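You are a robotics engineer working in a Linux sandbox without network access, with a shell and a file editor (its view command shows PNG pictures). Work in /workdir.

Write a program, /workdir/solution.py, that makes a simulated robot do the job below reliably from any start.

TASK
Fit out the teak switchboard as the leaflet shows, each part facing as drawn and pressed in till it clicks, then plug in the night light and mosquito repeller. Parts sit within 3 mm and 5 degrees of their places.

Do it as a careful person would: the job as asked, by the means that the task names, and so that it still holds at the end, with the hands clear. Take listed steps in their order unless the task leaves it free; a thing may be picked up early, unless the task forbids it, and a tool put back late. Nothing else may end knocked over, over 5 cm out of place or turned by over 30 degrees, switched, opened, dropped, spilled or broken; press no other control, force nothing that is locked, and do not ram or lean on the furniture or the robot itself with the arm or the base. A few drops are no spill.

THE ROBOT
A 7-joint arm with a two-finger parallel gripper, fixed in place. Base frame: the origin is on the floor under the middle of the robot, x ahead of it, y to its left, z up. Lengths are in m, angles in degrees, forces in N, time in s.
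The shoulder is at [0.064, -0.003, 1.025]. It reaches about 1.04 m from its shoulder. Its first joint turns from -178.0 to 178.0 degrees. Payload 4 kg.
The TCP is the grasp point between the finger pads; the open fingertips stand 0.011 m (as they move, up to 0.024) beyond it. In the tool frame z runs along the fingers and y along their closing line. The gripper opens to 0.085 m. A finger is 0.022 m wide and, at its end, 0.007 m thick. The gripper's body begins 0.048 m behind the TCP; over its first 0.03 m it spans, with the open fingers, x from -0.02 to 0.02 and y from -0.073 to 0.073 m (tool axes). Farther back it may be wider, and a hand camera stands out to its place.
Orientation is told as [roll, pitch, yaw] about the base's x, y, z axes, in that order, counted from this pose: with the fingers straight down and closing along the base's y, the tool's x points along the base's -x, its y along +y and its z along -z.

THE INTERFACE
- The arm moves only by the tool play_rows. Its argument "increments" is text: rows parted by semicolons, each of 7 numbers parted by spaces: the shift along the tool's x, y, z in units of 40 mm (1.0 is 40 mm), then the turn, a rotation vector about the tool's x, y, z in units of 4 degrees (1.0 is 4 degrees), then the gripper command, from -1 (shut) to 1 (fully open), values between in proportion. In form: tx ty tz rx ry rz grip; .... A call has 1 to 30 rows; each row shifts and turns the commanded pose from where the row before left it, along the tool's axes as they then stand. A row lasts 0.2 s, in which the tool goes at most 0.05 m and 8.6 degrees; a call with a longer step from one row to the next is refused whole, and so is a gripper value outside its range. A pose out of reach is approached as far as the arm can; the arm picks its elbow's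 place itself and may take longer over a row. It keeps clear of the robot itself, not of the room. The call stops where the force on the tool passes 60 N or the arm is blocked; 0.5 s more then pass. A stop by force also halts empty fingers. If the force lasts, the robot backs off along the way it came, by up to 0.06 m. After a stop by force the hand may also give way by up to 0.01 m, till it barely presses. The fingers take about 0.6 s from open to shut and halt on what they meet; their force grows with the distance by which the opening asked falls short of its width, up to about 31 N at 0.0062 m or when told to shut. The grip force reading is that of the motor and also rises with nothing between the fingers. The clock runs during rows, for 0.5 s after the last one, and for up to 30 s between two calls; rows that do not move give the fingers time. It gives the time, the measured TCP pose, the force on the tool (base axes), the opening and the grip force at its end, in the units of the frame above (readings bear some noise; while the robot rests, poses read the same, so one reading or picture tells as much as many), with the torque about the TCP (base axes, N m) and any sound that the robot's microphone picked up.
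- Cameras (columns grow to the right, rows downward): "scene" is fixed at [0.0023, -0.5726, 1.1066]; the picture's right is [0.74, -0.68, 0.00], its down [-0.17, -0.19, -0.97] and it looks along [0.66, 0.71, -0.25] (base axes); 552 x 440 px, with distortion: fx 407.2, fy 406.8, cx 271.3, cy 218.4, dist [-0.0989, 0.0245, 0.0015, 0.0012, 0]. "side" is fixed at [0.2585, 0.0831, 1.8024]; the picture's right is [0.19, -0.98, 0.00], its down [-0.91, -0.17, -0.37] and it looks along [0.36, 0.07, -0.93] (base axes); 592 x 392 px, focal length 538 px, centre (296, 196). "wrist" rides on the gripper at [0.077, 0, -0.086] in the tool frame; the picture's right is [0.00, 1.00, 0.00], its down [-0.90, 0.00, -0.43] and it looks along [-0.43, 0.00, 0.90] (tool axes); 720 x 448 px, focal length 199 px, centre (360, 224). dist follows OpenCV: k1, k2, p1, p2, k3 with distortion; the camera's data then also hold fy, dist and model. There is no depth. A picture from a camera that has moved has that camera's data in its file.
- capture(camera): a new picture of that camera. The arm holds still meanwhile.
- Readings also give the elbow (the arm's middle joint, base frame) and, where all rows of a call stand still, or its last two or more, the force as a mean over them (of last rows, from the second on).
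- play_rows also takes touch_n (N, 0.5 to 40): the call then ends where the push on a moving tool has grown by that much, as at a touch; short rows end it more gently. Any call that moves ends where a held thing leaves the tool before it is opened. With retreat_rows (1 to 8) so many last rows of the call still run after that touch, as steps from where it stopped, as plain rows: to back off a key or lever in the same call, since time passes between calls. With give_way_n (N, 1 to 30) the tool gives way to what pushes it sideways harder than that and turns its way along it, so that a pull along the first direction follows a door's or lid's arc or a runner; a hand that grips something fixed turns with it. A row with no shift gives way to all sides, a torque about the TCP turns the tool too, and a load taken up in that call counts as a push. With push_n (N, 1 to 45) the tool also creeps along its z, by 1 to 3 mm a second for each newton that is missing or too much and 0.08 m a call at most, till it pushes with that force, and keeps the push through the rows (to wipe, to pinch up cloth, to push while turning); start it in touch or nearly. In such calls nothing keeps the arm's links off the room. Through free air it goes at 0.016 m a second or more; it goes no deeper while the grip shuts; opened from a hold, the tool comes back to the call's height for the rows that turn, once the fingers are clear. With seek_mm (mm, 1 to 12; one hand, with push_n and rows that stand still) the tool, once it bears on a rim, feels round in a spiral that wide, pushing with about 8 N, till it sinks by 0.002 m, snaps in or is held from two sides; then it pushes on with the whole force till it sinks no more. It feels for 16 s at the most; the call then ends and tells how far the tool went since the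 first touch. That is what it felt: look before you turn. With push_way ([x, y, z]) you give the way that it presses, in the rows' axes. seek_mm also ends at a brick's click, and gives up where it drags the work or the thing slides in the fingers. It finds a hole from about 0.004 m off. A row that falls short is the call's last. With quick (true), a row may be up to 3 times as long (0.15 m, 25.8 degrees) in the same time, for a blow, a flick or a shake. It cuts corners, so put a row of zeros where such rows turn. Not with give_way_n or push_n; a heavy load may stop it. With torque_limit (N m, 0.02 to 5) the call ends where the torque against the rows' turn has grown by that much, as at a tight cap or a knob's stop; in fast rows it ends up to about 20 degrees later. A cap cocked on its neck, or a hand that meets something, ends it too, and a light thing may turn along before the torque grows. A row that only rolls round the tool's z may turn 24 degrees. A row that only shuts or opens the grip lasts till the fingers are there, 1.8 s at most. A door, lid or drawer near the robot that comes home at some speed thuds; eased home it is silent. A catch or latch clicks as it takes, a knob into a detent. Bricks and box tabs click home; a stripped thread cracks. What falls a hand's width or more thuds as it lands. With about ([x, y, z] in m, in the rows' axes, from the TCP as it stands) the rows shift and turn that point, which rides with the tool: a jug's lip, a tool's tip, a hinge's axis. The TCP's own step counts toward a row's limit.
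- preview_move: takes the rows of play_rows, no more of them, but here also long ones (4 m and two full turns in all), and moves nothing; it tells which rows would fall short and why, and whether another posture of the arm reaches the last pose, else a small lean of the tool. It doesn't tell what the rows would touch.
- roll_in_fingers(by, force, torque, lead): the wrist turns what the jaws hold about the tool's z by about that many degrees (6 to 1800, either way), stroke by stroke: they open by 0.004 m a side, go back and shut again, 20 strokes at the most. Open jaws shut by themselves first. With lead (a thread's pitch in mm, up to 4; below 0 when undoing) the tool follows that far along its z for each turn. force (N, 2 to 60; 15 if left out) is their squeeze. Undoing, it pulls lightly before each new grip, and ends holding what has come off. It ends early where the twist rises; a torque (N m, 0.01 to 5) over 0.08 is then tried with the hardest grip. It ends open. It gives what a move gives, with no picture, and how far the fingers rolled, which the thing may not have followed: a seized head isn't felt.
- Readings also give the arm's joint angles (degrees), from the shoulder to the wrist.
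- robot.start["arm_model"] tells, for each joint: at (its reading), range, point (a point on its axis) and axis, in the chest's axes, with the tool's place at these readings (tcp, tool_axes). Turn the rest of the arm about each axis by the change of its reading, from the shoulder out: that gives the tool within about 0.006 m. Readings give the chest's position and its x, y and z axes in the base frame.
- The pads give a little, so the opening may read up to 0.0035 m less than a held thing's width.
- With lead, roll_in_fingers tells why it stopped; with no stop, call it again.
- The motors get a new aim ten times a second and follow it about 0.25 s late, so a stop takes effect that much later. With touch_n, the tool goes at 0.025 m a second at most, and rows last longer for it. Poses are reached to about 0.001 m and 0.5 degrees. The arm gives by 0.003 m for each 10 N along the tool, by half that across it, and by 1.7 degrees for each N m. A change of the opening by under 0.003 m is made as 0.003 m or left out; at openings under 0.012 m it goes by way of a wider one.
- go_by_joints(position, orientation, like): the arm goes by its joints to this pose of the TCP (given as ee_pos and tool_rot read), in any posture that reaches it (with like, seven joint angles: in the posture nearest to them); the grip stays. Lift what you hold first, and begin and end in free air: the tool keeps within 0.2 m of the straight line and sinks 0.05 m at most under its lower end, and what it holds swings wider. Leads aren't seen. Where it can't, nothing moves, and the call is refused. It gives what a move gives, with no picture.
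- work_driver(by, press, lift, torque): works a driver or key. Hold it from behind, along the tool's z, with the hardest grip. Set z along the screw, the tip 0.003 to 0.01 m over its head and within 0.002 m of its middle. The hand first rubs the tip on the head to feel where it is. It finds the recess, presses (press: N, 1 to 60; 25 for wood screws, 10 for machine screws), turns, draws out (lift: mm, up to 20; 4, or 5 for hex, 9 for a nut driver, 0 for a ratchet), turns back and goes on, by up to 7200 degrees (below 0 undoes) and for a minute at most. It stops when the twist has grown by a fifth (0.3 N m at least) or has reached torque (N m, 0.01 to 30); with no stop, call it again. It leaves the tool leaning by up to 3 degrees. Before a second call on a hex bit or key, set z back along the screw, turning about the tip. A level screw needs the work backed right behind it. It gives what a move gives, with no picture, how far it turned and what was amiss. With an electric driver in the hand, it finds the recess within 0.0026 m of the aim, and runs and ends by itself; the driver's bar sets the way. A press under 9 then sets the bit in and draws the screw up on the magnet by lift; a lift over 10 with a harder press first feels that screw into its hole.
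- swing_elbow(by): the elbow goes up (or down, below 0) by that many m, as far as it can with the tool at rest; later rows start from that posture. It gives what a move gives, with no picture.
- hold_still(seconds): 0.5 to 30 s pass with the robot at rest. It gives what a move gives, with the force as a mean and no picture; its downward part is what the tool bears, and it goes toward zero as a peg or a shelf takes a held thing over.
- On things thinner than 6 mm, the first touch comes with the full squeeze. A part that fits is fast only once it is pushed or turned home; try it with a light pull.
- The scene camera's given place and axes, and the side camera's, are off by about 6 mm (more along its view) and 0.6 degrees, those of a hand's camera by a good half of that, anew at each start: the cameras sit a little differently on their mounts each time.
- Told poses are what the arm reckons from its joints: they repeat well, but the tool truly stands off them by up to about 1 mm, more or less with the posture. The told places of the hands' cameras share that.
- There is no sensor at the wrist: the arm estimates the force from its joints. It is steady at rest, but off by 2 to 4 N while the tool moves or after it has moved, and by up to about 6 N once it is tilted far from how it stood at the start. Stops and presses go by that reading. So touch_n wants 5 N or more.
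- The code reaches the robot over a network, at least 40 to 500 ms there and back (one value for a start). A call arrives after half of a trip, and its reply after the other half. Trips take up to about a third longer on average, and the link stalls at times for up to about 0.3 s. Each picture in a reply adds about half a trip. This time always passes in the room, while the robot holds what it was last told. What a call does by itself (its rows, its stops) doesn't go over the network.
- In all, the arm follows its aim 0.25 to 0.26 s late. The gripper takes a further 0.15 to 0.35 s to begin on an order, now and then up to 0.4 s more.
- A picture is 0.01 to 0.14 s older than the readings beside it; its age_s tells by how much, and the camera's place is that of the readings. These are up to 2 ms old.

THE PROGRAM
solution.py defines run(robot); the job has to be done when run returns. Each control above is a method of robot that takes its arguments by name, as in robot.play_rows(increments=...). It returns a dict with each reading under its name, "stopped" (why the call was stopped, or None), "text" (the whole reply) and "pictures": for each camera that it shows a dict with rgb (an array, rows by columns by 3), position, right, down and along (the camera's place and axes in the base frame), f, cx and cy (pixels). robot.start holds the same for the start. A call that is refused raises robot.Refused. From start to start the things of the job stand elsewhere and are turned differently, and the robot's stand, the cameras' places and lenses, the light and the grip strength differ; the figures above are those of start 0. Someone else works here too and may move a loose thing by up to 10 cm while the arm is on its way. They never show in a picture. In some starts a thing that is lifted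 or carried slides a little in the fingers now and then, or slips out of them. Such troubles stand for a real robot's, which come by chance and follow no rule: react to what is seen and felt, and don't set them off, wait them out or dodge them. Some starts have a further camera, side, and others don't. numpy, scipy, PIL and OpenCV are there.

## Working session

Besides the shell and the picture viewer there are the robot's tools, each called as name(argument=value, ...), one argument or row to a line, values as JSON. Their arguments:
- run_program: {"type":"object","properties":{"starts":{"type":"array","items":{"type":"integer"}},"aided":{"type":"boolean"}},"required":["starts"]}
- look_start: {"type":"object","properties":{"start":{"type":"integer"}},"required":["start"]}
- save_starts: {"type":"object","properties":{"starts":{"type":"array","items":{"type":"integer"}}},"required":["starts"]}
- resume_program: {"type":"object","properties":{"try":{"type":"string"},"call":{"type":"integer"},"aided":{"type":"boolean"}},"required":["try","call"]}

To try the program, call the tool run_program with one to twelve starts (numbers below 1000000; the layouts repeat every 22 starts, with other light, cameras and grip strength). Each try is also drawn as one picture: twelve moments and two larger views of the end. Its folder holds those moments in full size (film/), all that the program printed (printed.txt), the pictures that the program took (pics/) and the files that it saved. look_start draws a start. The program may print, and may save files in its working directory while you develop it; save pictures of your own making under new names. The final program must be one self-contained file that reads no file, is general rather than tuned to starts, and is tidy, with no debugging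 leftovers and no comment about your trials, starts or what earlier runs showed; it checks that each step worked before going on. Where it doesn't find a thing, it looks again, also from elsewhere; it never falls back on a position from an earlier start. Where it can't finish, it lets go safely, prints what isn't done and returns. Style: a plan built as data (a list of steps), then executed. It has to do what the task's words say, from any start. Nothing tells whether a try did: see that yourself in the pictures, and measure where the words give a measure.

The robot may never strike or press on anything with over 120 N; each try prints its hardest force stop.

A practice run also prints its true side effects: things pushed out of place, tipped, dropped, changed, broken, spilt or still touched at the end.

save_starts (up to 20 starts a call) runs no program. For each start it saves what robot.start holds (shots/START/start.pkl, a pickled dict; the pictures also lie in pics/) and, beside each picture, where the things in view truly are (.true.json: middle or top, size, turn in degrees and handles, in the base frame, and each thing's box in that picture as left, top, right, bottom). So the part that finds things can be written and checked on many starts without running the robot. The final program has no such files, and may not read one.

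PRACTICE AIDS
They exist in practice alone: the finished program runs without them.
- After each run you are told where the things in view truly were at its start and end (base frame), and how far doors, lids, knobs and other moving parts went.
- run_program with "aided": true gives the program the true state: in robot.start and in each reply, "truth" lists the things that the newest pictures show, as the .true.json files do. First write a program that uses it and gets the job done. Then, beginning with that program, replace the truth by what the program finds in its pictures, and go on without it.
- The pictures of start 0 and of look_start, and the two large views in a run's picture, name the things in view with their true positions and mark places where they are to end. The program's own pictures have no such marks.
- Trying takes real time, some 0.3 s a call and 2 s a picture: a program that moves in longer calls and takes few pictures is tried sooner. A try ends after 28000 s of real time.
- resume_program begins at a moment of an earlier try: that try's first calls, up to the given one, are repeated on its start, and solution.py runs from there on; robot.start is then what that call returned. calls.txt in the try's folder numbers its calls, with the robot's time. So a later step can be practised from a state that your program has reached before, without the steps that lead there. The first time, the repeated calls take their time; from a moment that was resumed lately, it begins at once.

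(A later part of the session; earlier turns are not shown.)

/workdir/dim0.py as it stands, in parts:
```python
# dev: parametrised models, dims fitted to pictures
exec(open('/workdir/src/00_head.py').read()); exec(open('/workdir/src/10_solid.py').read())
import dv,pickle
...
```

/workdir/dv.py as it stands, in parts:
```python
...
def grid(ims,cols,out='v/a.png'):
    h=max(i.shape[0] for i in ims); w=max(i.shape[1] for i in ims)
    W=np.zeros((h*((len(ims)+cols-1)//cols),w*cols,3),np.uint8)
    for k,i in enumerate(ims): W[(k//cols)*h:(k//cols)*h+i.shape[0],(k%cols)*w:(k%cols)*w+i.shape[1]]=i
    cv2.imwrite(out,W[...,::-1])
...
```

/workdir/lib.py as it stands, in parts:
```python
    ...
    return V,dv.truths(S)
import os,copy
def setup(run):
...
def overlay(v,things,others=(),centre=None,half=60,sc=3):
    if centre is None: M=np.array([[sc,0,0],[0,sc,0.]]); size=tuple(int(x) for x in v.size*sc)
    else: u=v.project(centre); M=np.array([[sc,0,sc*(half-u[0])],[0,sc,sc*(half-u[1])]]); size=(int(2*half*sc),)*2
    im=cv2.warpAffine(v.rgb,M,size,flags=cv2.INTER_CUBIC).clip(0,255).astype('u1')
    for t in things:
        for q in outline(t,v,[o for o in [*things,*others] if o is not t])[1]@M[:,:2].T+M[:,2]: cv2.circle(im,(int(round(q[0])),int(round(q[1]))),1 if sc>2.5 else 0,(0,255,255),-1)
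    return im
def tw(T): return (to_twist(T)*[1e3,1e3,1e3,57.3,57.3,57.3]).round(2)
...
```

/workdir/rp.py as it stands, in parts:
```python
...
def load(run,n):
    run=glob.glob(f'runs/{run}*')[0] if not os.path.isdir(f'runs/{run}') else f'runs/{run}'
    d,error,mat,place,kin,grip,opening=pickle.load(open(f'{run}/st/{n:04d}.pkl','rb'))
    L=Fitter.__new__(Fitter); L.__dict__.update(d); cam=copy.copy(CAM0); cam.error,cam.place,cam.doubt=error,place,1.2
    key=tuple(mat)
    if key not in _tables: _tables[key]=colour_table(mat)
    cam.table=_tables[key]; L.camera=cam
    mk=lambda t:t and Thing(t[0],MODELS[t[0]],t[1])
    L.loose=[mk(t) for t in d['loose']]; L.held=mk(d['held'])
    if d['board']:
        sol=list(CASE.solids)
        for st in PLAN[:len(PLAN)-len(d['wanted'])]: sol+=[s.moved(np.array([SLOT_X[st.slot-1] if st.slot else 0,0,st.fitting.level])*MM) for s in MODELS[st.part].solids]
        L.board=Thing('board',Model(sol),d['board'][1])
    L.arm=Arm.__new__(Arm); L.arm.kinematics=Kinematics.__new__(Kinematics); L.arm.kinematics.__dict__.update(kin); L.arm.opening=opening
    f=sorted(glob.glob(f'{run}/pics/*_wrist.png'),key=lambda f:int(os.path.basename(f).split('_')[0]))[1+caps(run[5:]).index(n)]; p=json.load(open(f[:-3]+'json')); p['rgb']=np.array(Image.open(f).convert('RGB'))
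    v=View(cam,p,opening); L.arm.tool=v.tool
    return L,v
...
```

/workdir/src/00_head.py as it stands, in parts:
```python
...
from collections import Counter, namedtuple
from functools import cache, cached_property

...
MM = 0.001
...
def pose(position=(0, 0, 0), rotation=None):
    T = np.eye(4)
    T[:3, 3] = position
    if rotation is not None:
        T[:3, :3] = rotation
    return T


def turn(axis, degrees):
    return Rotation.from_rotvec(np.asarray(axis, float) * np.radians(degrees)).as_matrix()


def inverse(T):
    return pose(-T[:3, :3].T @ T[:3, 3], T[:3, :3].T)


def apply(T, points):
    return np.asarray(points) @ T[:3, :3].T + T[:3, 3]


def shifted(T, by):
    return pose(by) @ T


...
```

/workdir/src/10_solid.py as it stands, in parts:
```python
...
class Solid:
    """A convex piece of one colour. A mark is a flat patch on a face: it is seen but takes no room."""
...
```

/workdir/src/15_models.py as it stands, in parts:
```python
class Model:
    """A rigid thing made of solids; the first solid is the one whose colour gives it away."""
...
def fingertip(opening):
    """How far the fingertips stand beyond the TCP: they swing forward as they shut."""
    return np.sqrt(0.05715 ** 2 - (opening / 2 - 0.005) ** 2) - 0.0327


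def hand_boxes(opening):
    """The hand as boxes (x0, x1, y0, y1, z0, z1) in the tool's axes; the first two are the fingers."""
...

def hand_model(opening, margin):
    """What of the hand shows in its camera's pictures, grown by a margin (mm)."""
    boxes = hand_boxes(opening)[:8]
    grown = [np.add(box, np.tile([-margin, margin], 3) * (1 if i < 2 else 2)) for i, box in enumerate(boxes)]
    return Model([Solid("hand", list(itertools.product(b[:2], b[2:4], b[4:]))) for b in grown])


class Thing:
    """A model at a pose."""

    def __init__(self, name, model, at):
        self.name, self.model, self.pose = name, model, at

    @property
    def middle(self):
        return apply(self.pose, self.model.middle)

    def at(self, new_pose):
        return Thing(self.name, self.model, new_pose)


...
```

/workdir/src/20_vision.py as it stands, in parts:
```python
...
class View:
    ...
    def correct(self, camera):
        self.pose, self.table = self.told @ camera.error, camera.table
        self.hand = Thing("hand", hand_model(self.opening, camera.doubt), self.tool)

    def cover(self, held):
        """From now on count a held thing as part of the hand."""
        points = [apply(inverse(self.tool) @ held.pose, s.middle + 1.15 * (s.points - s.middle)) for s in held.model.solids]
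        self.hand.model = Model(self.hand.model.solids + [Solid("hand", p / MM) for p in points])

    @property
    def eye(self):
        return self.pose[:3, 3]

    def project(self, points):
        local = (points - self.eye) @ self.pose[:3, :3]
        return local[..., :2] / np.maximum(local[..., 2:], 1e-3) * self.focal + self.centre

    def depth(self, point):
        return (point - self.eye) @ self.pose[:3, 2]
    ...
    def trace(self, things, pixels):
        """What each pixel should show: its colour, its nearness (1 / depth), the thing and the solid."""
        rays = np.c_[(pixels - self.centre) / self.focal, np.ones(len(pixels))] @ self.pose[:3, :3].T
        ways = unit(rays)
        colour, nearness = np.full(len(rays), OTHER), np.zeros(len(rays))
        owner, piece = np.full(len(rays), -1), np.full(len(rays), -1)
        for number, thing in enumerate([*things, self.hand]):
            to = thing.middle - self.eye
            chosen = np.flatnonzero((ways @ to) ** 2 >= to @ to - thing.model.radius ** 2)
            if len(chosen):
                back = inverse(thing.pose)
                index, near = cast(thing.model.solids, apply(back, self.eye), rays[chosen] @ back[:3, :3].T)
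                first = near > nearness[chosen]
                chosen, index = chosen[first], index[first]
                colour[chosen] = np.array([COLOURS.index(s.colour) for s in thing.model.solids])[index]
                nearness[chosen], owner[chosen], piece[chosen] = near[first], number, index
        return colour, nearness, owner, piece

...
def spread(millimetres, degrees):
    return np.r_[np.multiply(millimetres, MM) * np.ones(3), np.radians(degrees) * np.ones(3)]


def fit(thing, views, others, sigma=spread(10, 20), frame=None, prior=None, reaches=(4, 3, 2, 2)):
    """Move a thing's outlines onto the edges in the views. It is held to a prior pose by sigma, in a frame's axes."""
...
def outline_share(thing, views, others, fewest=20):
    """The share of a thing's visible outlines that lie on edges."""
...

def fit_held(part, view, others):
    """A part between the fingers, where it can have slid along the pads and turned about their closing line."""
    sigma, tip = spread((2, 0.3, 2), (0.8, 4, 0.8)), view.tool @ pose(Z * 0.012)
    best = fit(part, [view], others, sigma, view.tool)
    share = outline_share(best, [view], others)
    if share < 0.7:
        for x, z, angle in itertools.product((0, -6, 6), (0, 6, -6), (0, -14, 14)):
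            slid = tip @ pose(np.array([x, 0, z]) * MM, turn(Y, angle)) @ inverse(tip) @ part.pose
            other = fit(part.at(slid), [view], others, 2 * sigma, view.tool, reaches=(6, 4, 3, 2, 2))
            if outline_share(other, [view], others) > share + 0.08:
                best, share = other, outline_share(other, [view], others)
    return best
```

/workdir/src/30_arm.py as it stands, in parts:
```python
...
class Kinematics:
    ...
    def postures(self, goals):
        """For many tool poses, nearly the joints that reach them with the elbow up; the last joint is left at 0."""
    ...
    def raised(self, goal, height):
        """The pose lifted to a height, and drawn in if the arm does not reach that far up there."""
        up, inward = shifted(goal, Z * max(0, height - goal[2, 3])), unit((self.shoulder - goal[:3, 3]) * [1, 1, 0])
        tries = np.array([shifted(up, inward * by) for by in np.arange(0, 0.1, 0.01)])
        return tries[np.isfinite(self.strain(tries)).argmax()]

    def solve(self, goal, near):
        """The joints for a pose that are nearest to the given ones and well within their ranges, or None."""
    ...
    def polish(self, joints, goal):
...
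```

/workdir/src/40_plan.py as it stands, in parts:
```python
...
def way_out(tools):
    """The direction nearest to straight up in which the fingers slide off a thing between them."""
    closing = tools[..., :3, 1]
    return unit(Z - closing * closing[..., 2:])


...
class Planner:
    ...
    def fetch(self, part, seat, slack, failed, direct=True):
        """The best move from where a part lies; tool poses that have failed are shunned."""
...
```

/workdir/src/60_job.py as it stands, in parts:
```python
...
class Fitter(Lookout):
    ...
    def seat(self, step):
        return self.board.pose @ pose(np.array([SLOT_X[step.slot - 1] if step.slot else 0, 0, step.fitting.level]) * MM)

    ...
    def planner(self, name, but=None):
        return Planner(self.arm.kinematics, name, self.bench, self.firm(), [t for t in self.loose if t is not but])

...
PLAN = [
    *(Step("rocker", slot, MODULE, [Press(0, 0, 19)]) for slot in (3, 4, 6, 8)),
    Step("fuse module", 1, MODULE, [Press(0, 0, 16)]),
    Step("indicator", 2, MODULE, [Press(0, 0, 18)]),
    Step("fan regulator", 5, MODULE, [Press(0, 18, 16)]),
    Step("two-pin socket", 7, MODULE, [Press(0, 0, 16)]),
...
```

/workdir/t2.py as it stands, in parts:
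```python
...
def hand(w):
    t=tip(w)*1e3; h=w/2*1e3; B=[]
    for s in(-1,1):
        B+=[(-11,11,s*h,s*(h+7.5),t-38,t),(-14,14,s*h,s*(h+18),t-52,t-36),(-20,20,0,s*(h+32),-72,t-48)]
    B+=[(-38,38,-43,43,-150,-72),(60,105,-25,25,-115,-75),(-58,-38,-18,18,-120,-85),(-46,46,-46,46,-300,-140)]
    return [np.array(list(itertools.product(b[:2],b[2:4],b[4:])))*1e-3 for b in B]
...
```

```bash
cd /workdir; python3 - <<'E'
s=open('src/15_models.py').read()
a=s.index('def hand_model'); b=s.index('class Thing')
s=s[:a]+'''def hand_solids(opening, margin):
    """What of the hand shows in its camera's pictures, grown by a margin (mm)."""
    h, t = opening / 2 / MM, fingertip(opening) / MM
    boxes = [*hand_boxes(opening)[:4], (-20, 20, -73, 73, -105, -53), (-36, 36, -38, 38, -145, -78)]
    shapes = [list(itertools.product(box[:2], box[2:4], box[4:])) for box in boxes]
    link = [(h - 3, t - 47), (h + 33, t - 47), (min(h - 3, 9), -58), (h + 33, -70)]
    shapes += [[(x, side * y, z) for x in (-20, 20) for y, z in link] for side in (1, -1)]
    corners = margin * np.array(list(itertools.product((-1, 1), repeat=3)))
    return [Solid("hand", (np.array(shape)[:, None] + corners).reshape(-1, 3)) for shape in shapes]


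'''+s[b:]
open('src/15_models.py','w').write(s)
s=open('src/20_vision.py').read()
s=s.replace('''        self.hand = Thing("hand", hand_model(self.opening, camera.doubt), self.tool)
''','''        self.hand = [Thing("hand", Model(hand_solids(self.opening, camera.doubt)), self.tool)]
''')
a=s.index('    def cover('); b=s.index('    @property\n    def eye')
s=s[:a]+'''    def cover(self, held):
        """From now on count a held thing as part of the hand."""
        grown = [Solid("hand", (s.points + 1.2 * MM * np.sign(s.points - s.middle)) / MM) for s in held.model.solids]
        self.hand = [*self.hand, Thing("hand", Model(grown), held.pose)]

'''+s[b:]
s=s.replace('enumerate([*things, self.hand])','enumerate([*things, *self.hand])')
a=s.index('def fit_held')
s=s[:a]+'''def fit_held(part, view):
    """A part between the fingers, where it can have slid along the pads and turned about their closing line."""
    view, tip = copy(view), view.tool @ pose(Z * 0.012)
    view.hand, sigma = [], spread((2, 0.3, 2), (0.8, 4, 0.8))
    best = fit(part, [view], [], sigma, view.tool)
    share = outline_share(best, [view], [])
    if share < 0.6:
        for x, z, angle in itertools.product((0, -6, 6), (0, 6, -6), (0, -14, 14)):
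            slid = tip @ pose(np.array([x, 0, z]) * MM, turn(Y, angle)) @ inverse(tip) @ part.pose
            other = fit(part.at(slid), [view], [], 2 * sigma, view.tool, reaches=(6, 4, 3, 2, 2))
            if outline_share(other, [view], []) > share + 0.08:
                best, share = other, outline_share(other, [view], [])
    return best, share
'''
open('src/20_vision.py','w').write(s)
s=open('src/00_head.py').read()
s=s.replace('from functools','from copy import copy\nfrom functools'); open('src/00_head.py','w').write(s)
s=open('lib.py').read(); s=s.replace('import os,copy','import os').replace('copy.copy','copy'); open('lib.py','w').write(s)
s=open('rp.py').read(); s=s.replace('copy.copy','copy'); open('rp.py','w').write(s)
E
cat > t26.py <<'E'
from rp import *
run=sys.argv[1]; ims=[]
for n in map(int,sys.argv[2:]):
    L,v=load(run,n); th=L.held.at(v.tool@L.held.pose); c=inverse(v.tool)
    r,sh=fit_held(th,v); print(n,(apply(c,r.middle)-apply(c,th.middle))*1e3,tw(c@r.pose@inverse(th.pose)@v.tool)[3:],round(sh,2),(r.middle*1e3).round(1),(th.middle*1e3).round(1),np.degrees(np.arccos(r.pose[2,2])).round(1))
    v.hand=[]; ims.append(overlay(v,[r],[],r.middle,62,4))
dv.grid(ims,3)
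E
export OMP_NUM_THREADS=1; python3 t26.py 011 99 148 151 157 187 205
cat > t27.py <<'E'
from rp import *
L,v=load('011',49); k=L.arm.kinematics; p=L.loose[[t.name for t in L.loose].index('rocker')]
part=min((t for t in L.loose if t.name=='rocker'),key=lambda t:np.linalg.norm(t.middle-[0.581,0.391,0.758]))
m=L.planner('rocker',part).fetch(part,L.seat(PLAN[0]),10,[]); tool=part.pose@m.grasp[0]; goal=shifted(tool,0.045*way_out(tool))
q=k.solve(v.tool,np.zeros(7)); print(np.degrees(q).round(),np.degrees(k.postures(goal[None])).round(),k.solve(goal,q),np.degrees(k.limits))
for h in np.arange(0.8,1.0,0.03): s,e=k.raised(v.tool,h),k.raised(goal,h); print(h,k.polish(q,s) is None,k.solve(e,q) is None)
E
python3 t27.py
```

```text
99 [-0.29791148 -0.35955852  2.0784137 ] [-0.31  0.8  -0.02] 0.87 [ 542.6 -217.7  796.5] [ 543.7 -217.5  798.3] 91.0
148 [ 0.9189998  -0.40310296  1.93100307] [-0.21 -0.67  0.09] 0.92 [614.3 215.9 836. ] [613.9 215.4 838.1] 0.9
151 [ 0.29758944 -0.04947964 -1.29746808] [-0.07 -2.58  0.25] 0.81 [614.9 214.9 816.5] [614.9 216.  815.7] 2.6
157 [-0.27154314 -0.13365727  1.36488833] [-0.58  2.8   0.16] 0.84 [615.  217.1 815.5] [614.9 216.  816.3] 2.8
187 [-1.84687923 -0.26136418 -1.10864274] [-1.1   0.45  0.45] 0.64 [615.  217.  830.2] [614.7 215.2 829.1] 1.1
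205 [ 5.13437315  0.00346774 -1.3097307 ] [1.05 4.71 0.25] 0.65 [615.3 211.9 819.2] [615.5 215.9 815.7] 5.0
[ 45.  50.   0.  84.  43.  31. 101.] [[38. 52.  0. 69.  1. 48.  0.]] None [[-175.  175.]
 [-126.  126.]
 [-175.  175.]
 [   2.  145.]
 [-175.  175.]
 [-117.  117.]
 [-175.  175.]]
0.8 False True
0.8300000000000001 False True
0.8600000000000001 False True
0.8900000000000001 False True
0.9200000000000002 False True
0.9500000000000002 False True
0.9800000000000002 False True
```

View /workdir/v/a.png

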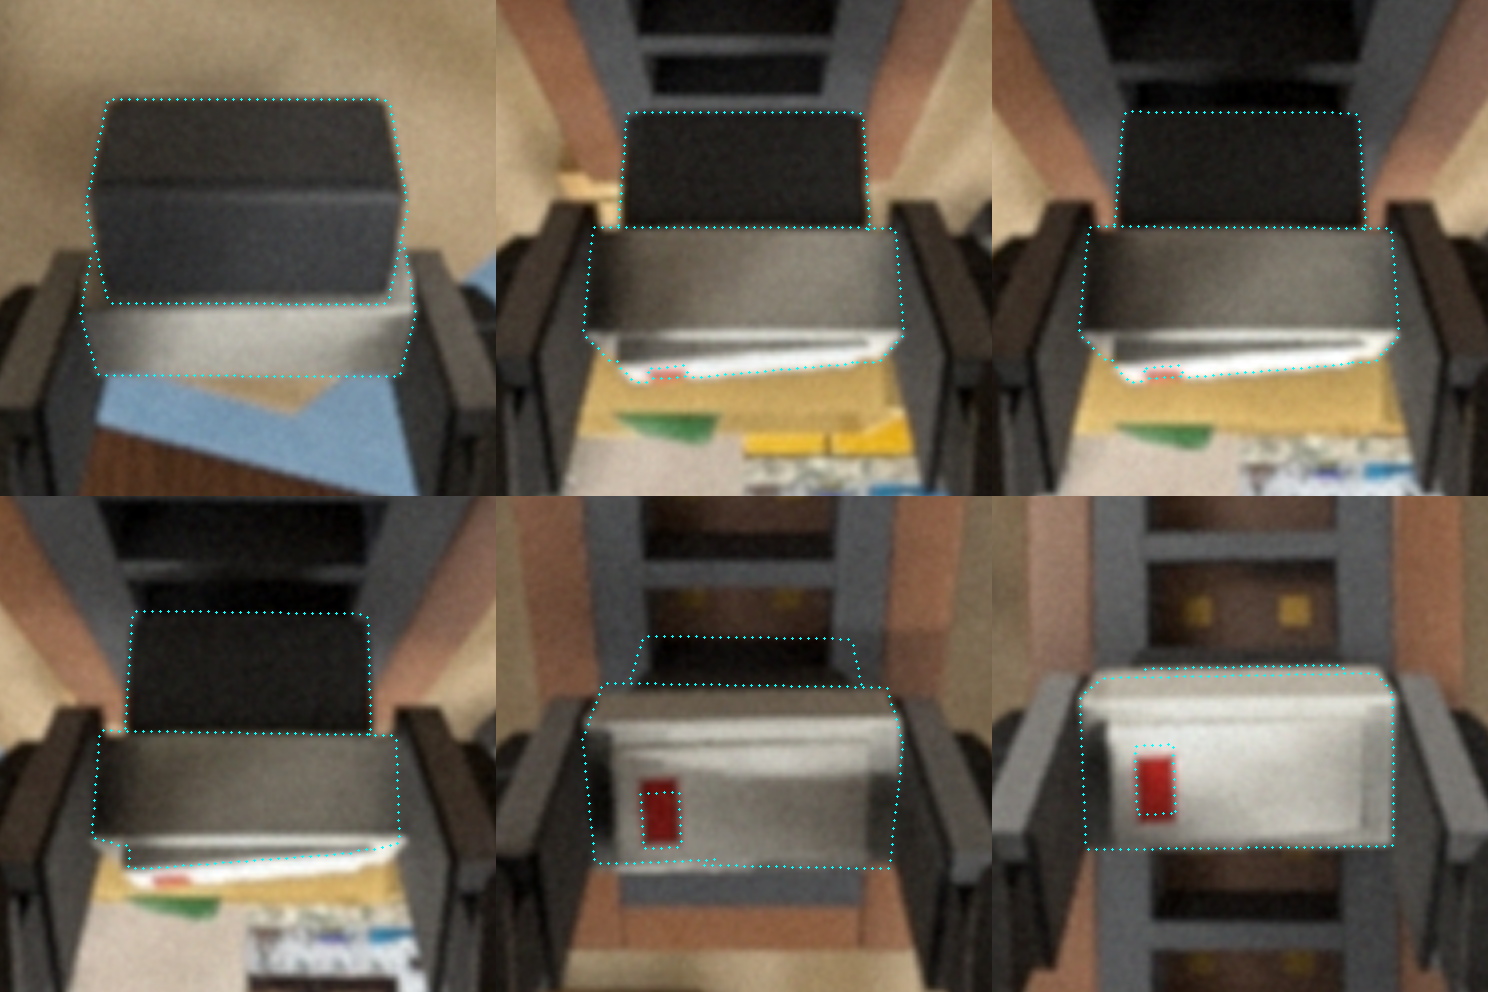

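```bash
cd /workdir && ls && wc -l src/*.py && cat b.sh
```

```text
b.sh
cal.pkl
col.pkl
col.py
col2.py
dev_collect.py
dev_ins.py
dev_log.py
dev_res.py
dev_x.py
dim0.py
dim1.py
dim2.py
dv.py
grid.py
gt.pkl
gt.py
leaf.py
lib.py
pics
rp.py
runs
shots
solution.py
src
start0
t1.py
t10.py
t11.py
t12.py
t2.py
t20.py
t21.py
t22.py
t23.py
t24.py
t25.py
t26.py
t27.py
t3.py
t4.py
t5.py
t6.py
t7.py
t8.py
t9.py
tab.py
v
   93 src/00_head.py
   62 src/10_solid.py
   48 src/12_colour.py
  133 src/15_models.py
  487 src/20_vision.py
  150 src/30_arm.py
  203 src/40_plan.py
  206 src/50_look.py
  228 src/60_job.py
 1610 total
#!/bin/bash
cd /workdir; cat src/[0-9]*.py > solution.py; for f in "$@"; do cat $f >> solution.py; done; python3 -c "import solution" && rm -f log.txt
```

```bash
cd /workdir && cat src/00_head.py src/10_solid.py src/12_colour.py
```

```text
"""Fit out the teak switchboard as the leaflet shows, then plug in the night light and the mosquito repeller.

The hand camera finds the board and the loose parts by fitting shape models to its pictures. Each part is
fetched (and laid down and taken anew until it can be held the right way), lined up over its place by sight,
let in, pressed home and checked. The order of the work is the list PLAN at the end of the file.
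Models are given in millimetres, all else in metres; poses are 4 x 4 matrices in the robot's base frame.
"""
import itertools
from collections import Counter, namedtuple
from copy import copy
from functools import cache, cached_property

import cv2
import numpy as np
from scipy.ndimage import gaussian_filter
from scipy.spatial import ConvexHull
from scipy.spatial.transform import Rotation

MM = 0.001
X, Y, Z = np.eye(3)


class Trouble(Exception):
    """Something did not go as meant; the text says what."""


# ---------------------------------------------------------------- poses

def pose(position=(0, 0, 0), rotation=None):
    T = np.eye(4)
    T[:3, 3] = position
    if rotation is not None:
        T[:3, :3] = rotation
    return T


def turn(axis, degrees):
    return Rotation.from_rotvec(np.asarray(axis, float) * np.radians(degrees)).as_matrix()


def inverse(T):
    return pose(-T[:3, :3].T @ T[:3, 3], T[:3, :3].T)


def apply(T, points):
    return np.asarray(points) @ T[:3, :3].T + T[:3, 3]


def shifted(T, by):
    return pose(by) @ T


def from_twist(twist):
    return pose(twist[:3], Rotation.from_rotvec(twist[3:]).as_matrix())


def to_twist(T):
    return np.r_[T[:3, 3], Rotation.from_matrix(T[:3, :3]).as_rotvec()]


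def heading_of(direction):
    return np.degrees(np.arctan2(direction[1], direction[0]))


def level(T, height):
    return pose([*T[:2, 3], height], turn(Z, heading_of(T[:3, 0])))


def apart(A, B):
    """Distance (m) and angle (degrees) between two poses."""
    twist = to_twist(inverse(A) @ B)
    return np.linalg.norm(twist[:3]), np.degrees(np.linalg.norm(twist[3:]))


def between(A, B, share):
    return A @ from_twist(to_twist(inverse(A) @ B) * share)


def unit(v):
    return v / np.linalg.norm(v, axis=-1, keepdims=True)


def ramp(value, start, end):
    """0 at the start and before it, 1 at the end and beyond."""
    return np.clip((value - start) / (end - start), 0, 1)


def sphere_points(n):
    k = np.arange(n) + 0.5
    z, a = 1 - 2 * k / n, np.pi * (1 + 5 ** 0.5) * k
    return np.c_[np.sqrt(1 - z * z) * np.cos(a), np.sqrt(1 - z * z) * np.sin(a), z]


# ---------------------------------------------------------------- shapes

class Solid:
    """A convex piece of one colour. A mark is a flat patch on a face: it is seen but takes no room."""

    def __init__(self, colour, points, mark=False, rounding=0.0):
        self.colour, self.mark, self.rounding = colour, mark, rounding * MM
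        self.points = np.asarray(points, float) * MM
        self.planes = np.unique(ConvexHull(self.points).equations.round(7), axis=0)
        low, high = self.points.min(0), self.points.max(0)
        self.middle, self.half = (low + high) / 2, (high - low) / 2

    def moved(self, by):
        return Solid(self.colour, (self.points + by) / MM, self.mark, self.rounding / MM)


def block(colour, width, depth, z0, z1, x=0, y=0, rounding=0, mark=False):
    signs = np.array(list(itertools.product((-1, 1), repeat=3)))
    points = signs * (np.array([width, depth, z1 - z0]) / 2 - rounding)
    if rounding:
        corner = unit(np.array([c for c in itertools.product((0.0, 1.0), repeat=3) if any(c)]))
        points = (points[:, None] + rounding * signs[:, None] * corner).reshape(-1, 3)
    return Solid(colour, points + [x, y, (z0 + z1) / 2], mark, rounding)


def lathe(colour, profile, x=0, y=0, sides=12, mark=False, rounding=0):
    """A round piece from (z, diameter) pairs."""
    a = np.arange(sides) * 2 * np.pi / sides
    rings = [np.c_[x + d / 2 * np.cos(a), y + d / 2 * np.sin(a), np.full(sides, z)] for z, d in profile]
    return Solid(colour, np.vstack(rings), mark, rounding)


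def ball(colour, diameter, z):
    return Solid(colour, sphere_points(120) * diameter / 2 + [0, 0, z], rounding=diameter / 2)


def patch(colour, width, depth, z, x=0, y=0):
    return block(colour, width, depth, z - 0.05, z + 0.05, x, y, mark=True)


def dot(colour, diameter, z, x=0, y=0):
    return lathe(colour, [(z - 0.05, diameter), (z + 0.05, diameter)], x, y, mark=True)


def pin(diameter, x, y):
    return lathe("brass", [(0, diameter), (-11.5, diameter), (-14, diameter / 2)], x, y, sides=8)


def cast(solids, origin, rays):
    """For each ray the index of the first solid that it meets (-1: none) and 1 / its distance in ray lengths."""
    index, nearness, ways = np.full(len(rays), -1), np.zeros(len(rays)), unit(rays)
    for i, solid in enumerate(solids):
        to, gap = solid.middle - origin, solid.planes[:, :3] @ origin + solid.planes[:, 3]
        chosen, front = np.flatnonzero((ways @ to) ** 2 >= to @ to - solid.half @ solid.half), gap > 0
        if len(chosen) and front.any():
            w = (solid.planes[:, :3] / -(gap[:, None] + 1e-12)) @ rays[chosen].T
            enter = w[front].min(0)
            hit = (enter > w[~front].max(0)) & (enter > nearness[chosen])
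            index[chosen[hit]], nearness[chosen[hit]] = i, enter[hit]
    return index, nearness


# Each material's shades from deep shadow to gloss, under a light that shows the wooden mat as MAT_COLOUR.
MAT_COLOUR = np.array([170, 142, 108])
SHADES = {
    "white": [(116, 108, 96), (178, 169, 158), (223, 221, 218), (247, 246, 246), (296, 295, 294)],
    "dark": [(32, 26, 21), (50, 45, 41), (85, 82, 80), (100, 97, 95), (128, 124, 121)],
    "black": [(26, 21, 15), (40, 35, 30), (54, 50, 46), (75, 70, 66), (150, 143, 138)],
    "hole": [(26, 14, 6), (60, 50, 36), (95, 88, 76), (140, 132, 122)],
    "steel": [(110, 108, 104), (155, 155, 154), (205, 200, 196)],
    "red": [(85, 21, 12), (150, 36, 26), (215, 42, 36), (255, 65, 58), (275, 150, 145)],
    "salmon": [(110, 37, 18), (160, 57, 29), (235, 112, 76), (275, 150, 115)],
    "brown": [(62, 36, 20), (100, 60, 38), (155, 88, 58), (168, 102, 72), (215, 180, 165)],
    "yellow": [(112, 92, 56), (175, 152, 98), (222, 208, 148), (255, 244, 180), (285, 278, 225)],
    "blue": [(40, 60, 110), (52, 80, 142), (110, 120, 165)],
    "green": [(43, 87, 41), (68, 142, 68), (88, 186, 92), (125, 220, 128)],
    "orange": [(90, 45, 16), (150, 75, 26), (215, 115, 45), (270, 155, 78), (290, 210, 160)],
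    "brass": [(83, 42, 6), (125, 86, 32), (175, 136, 70), (245, 210, 135)],
    "cream": [(100, 80, 53), (170, 150, 112), (220, 208, 175), (255, 248, 220), (295, 288, 258)],
    "teak": [(58, 36, 21), (105, 68, 45), (148, 100, 73), (175, 128, 102)],
    "grey": [(80, 76, 73), (97, 94, 93), (120, 116, 114)],
    "slot": [(9, 6, 4), (22, 19, 18), (36, 28, 25), (100, 72, 52)],
    "mat": [(75, 60, 44), (135, 110, 83), (165, 138, 105), (182, 152, 117), (212, 180, 141)],
    "pine": [(74, 50, 27), (150, 112, 70), (212, 168, 114), (228, 186, 130), (256, 214, 156)],
    "table": [(70, 80, 90), (118, 138, 153), (135, 158, 177), (168, 192, 214)],
}
COLOURS = [*SHADES, "other", "hand"]
MAT, OTHER, HAND = (COLOURS.index(name) for name in ("mat", "other", "hand"))
LEVELS = 52


def colour_code(rgb):
    return (np.clip(rgb, 0, 255) // 5).astype(np.int32) @ np.array([LEVELS ** 2, LEVELS, 1], np.int32)


def colour_table(mat_colour, cast_doubt=0.015):
    """The log likelihood of each material for each colour code, under the light that gives the mat this colour."""
    rng, rows, count = np.random.default_rng(0), [], 40000
    for shades in map(np.array, SHADES.values()):
        along = rng.uniform(0, len(shades) - 1, count)
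        rgb = np.stack([np.interp(along, range(len(shades)), channel) for channel in shades.T], axis=1)
        rgb += rng.normal(size=(count, 3)) * (cast_doubt * rgb + 0.03 * np.ptp(rgb, axis=1, keepdims=True))
        rgb *= np.exp(rng.normal(0, 0.1, (count, 1))) * mat_colour / MAT_COLOUR
        counts = np.bincount(colour_code(rgb), minlength=LEVELS ** 3).reshape([LEVELS] * 3).astype(np.float32)
        row = (0.9 * gaussian_filter(counts, 0.55) + 0.1 * gaussian_filter(counts, 1.7)).ravel()
        rows.append(row / row.mean())
    rows += [0.3 * np.max(rows, axis=0)] * 2
    return np.log(np.array(rows, np.float32) + 2)
```

```bash
cd /workdir && cat src/15_models.py
```

```text
class Model:
    """A rigid thing made of solids; the first solid is the one whose colour gives it away."""

    def __init__(self, solids, symmetry=1, lookalikes=1):
        self.solids = solids
        self.points = np.vstack([s.points for s in solids])
        self.low, self.high = self.points.min(0), self.points.max(0)
        self.middle = (self.low + self.high) / 2
        self.radius = np.linalg.norm(self.points - self.middle, axis=1).max()
        self.colours = sorted({COLOURS.index(s.colour) for s in solids})
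        self.details = [COLOURS.index(s.colour) for s in solids if s.mark or s.colour == "brass"]
        self.same = [pose(rotation=turn(Z, 360 * i / symmetry)) for i in range(symmetry)]
        self.alike = [pose(rotation=turn(Z, 360 * i / lookalikes)) for i in range(lookalikes)]

    @cached_property
    def silhouettes(self):
        """For each of DIRECTIONS: evenly spread surface points seen from there, their colours, the area of each."""
        count, rng = 160, np.random.default_rng(0)
        across = np.linspace(-self.radius, self.radius, 44)
        points, colours, areas = [], [], []
        for direction in DIRECTIONS:
            u = unit(np.cross(direction, [0.3, 0.5, 0.8]))
            eye = self.middle + 0.2 * direction
            rays = (across[:, None, None] * u + across[None, :, None] * np.cross(direction, u)).reshape(-1, 3)
            rays = rays - 0.2 * direction
            index, nearness = cast(self.solids, eye, rays)
            seen = np.flatnonzero(index >= 0)
            chosen = rng.permutation(seen[np.linspace(0, len(seen) - 1, count).astype(int)])
            points.append(eye + rays[chosen] / nearness[chosen, None])
            colours.append([self.colours.index(COLOURS.index(self.solids[i].colour)) for i in index[chosen]])
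            areas.append(len(seen) * (across[1] - across[0]) ** 2)
        return np.array(points, np.float32), np.array(colours), np.array(areas)


DIRECTIONS = sphere_points(300)


def module(colour, width, *details, **turns):
    """A module: its origin is under the middle of its face plate, y is toward the back of the case."""
    body = block("dark", width - 3, 38, -20, 0, rounding=1)
    return Model([block(colour, width, 45, 0, 16, rounding=0.6), body, *details], **turns)


def rocker():
    paddle = [[x, y, z] for x in (-7.6, 7.6) for y in (-17.4, 17.4) for z in (15, 18.3 + 0.09 * y)]
    lamp = [[x, y, z + 0.09 * y] for x in (-4.9, 4.9) for y in (8.7, 14) for z in (18.3, 18.4)]
    return module("white", 23, Solid("white", paddle), Solid("red", lamp, mark=True), lookalikes=2)


def regulator():
    angles = np.radians(np.arange(10, 171, 40))
    steps = [dot("blue", 1.8 + i, 16, -18 * np.cos(a), 18 * np.sin(a)) for i, a in enumerate(angles)]
    return module("white", 47, lathe("steel", [(16, 6), (25, 6), (27, 3)], rounding=2), *steps, lookalikes=4)


MODELS = {
    "rocker": rocker(),
    "fuse module": module("brown", 23, dot("hole", 7, 16, 0, 13), dot("hole", 7, 16, 0, -13), symmetry=2),
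    "indicator": module("red", 23, block("salmon", 13.5, 28, 16, 18), symmetry=2),
    "fan regulator": regulator(),
    "two-pin socket": module("yellow", 23, dot("hole", 5.8, 16, 0, 9.5), dot("hole", 5.8, 16, 0, -9.5), symmetry=2),
    "three-pin socket": module("white", 47, dot("hole", 7.8, 16, 0, 12.5), dot("hole", 5.8, 16, 9.5, -8.5),
                               dot("hole", 5.8, 16, -9.5, -8.5), lookalikes=4),
    "cover frame": Model([block("cream", 312, 6.2, 0, 12, 0, 26.4), block("cream", 312, 6.2, 0, 12, 0, -26.4),
                          block("cream", 15.8, 59, 0, 12, 148.2), block("cream", 15.8, 59, 0, 12, -148.2)], symmetry=2),
    "regulator cap": Model([lathe("black", [(0, 26), (18, 26)], sides=24, rounding=8)], symmetry=12),
    "fuse carrier": Model([block("white", 14, 36, 4, 24, rounding=2), block("white", 20.6, 42, 0, 8, rounding=1.5),
                           pin(5.5, 0, 13), pin(5.5, 0, -13)], symmetry=2),
    "night light": Model([ball("green", 33, 35.5), block("white", 24, 40, 0, 20, rounding=3),
                          pin(4.6, 0, 9.5), pin(4.6, 0, -9.5)], symmetry=2),
    "mosquito repeller": Model([block("orange", 40, 42, 0, 28, rounding=4),
                                lathe("white", [(28, 26), (36, 26)], sides=16, rounding=4), dot("dark", 16, 36),
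                                pin(6.6, 0, 12.5), pin(4.6, 9.5, -8.5), pin(4.6, -9.5, -8.5)], lookalikes=4),
}

# The board's origin is the middle of the case's top; x runs from the labelled end along the slots, y to the back.
SLOT_X = (-128, -102, -76, -50, -12, 26, 52, 78, 116)
MAT_Z, TABLE_Z = -44, -56
CASE = Model([block("teak", 336, 88, MAT_Z, 0, rounding=1), patch("grey", 305, 61.4, 0),
              *(patch("slot", 44.8 if i in (4, 8) else 20.8, 38.8, 0.1, x) for i, x in enumerate(SLOT_X))])
STANDS = Model([*(block("pine", 56, 56, MAT_Z, MAT_Z + 16, x, 42) for x in (-260, 245, 335)),
                *(block("teak", 10, 66, MAT_Z, MAT_Z + 8, x, -130) for x in (-98, 98))])
BENCH = Model([block("mat", 880, 340, TABLE_Z, MAT_Z, 0, -20), block("table", 1500, 600, TABLE_Z - 30, TABLE_Z, -70, 50),
               *STANDS.solids])
BASKET = Model([block("other", 260, 400, TABLE_Z, 38, -615, 53, rounding=10)])
LEAFLET = Model([block("other", 490, 30, 0, 325, 0, 15)])
LEAFLET_POSE = pose(np.array([0, 160, TABLE_Z]) * MM, turn(X, -33.5))


def fingertip(opening):
    """How far the fingertips stand beyond the TCP: they swing forward as they shut."""
    return np.sqrt(0.05715 ** 2 - (opening / 2 - 0.005) ** 2) - 0.0327


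def hand_boxes(opening):
    """The hand as boxes (x0, x1, y0, y1, z0, z1) in the tool's axes; the first two are the fingers."""
    h, t = opening / 2 / MM, fingertip(opening) / MM
    half = [(-11, 11, h, h + 7.5, t - 38, t), (-14, 14, h, h + 17, t - 52, t - 37), (-20, 20, 0, h + 31, -70, t - 48)]
    mirrored = [box for x0, x1, y0, y1, z0, z1 in half for box in ((x0, x1, y0, y1, z0, z1), (x0, x1, -y1, -y0, z0, z1))]
    return mirrored + [(-20, 20, -73, 73, -105, -60), (-36, 36, -38, 38, -145, -78), (-55, -36, -24, 24, -120, -82),
                       (62, 99, -18, 18, -114, -79), (36, 82, -46, 46, -165, -138), (-44, 44, -44, 44, -330, -145)]


def hand_solids(opening, margin):
    """What of the hand shows in its camera's pictures, grown by a margin (mm)."""
    h, t = opening / 2 / MM, fingertip(opening) / MM
    boxes = [*hand_boxes(opening)[:4], (-20, 20, -73, 73, -105, -53), (-36, 36, -38, 38, -145, -78)]
    shapes = [list(itertools.product(box[:2], box[2:4], box[4:])) for box in boxes]
    link = [(h - 3, t - 47), (h + 33, t - 47), (min(h - 3, 9), -58), (h + 33, -70)]
    shapes += [[(x, side * y, z) for x in (-20, 20) for y, z in link] for side in (1, -1)]
    corners = margin * np.array(list(itertools.product((-1, 1), repeat=3)))
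    return [Solid("hand", (np.array(shape)[:, None] + corners).reshape(-1, 3)) for shape in shapes]


class Thing:
    """A model at a pose."""

    def __init__(self, name, model, at):
        self.name, self.model, self.pose = name, model, at

    @property
    def middle(self):
        return apply(self.pose, self.model.middle)

    def at(self, new_pose):
        return Thing(self.name, self.model, new_pose)


def fixtures(bench):
    """What stands fast, given the pose of the mat."""
    return [Thing("bench", BENCH, bench), Thing("basket", BASKET, bench), Thing("leaflet", LEAFLET, bench @ LEAFLET_POSE)]
```

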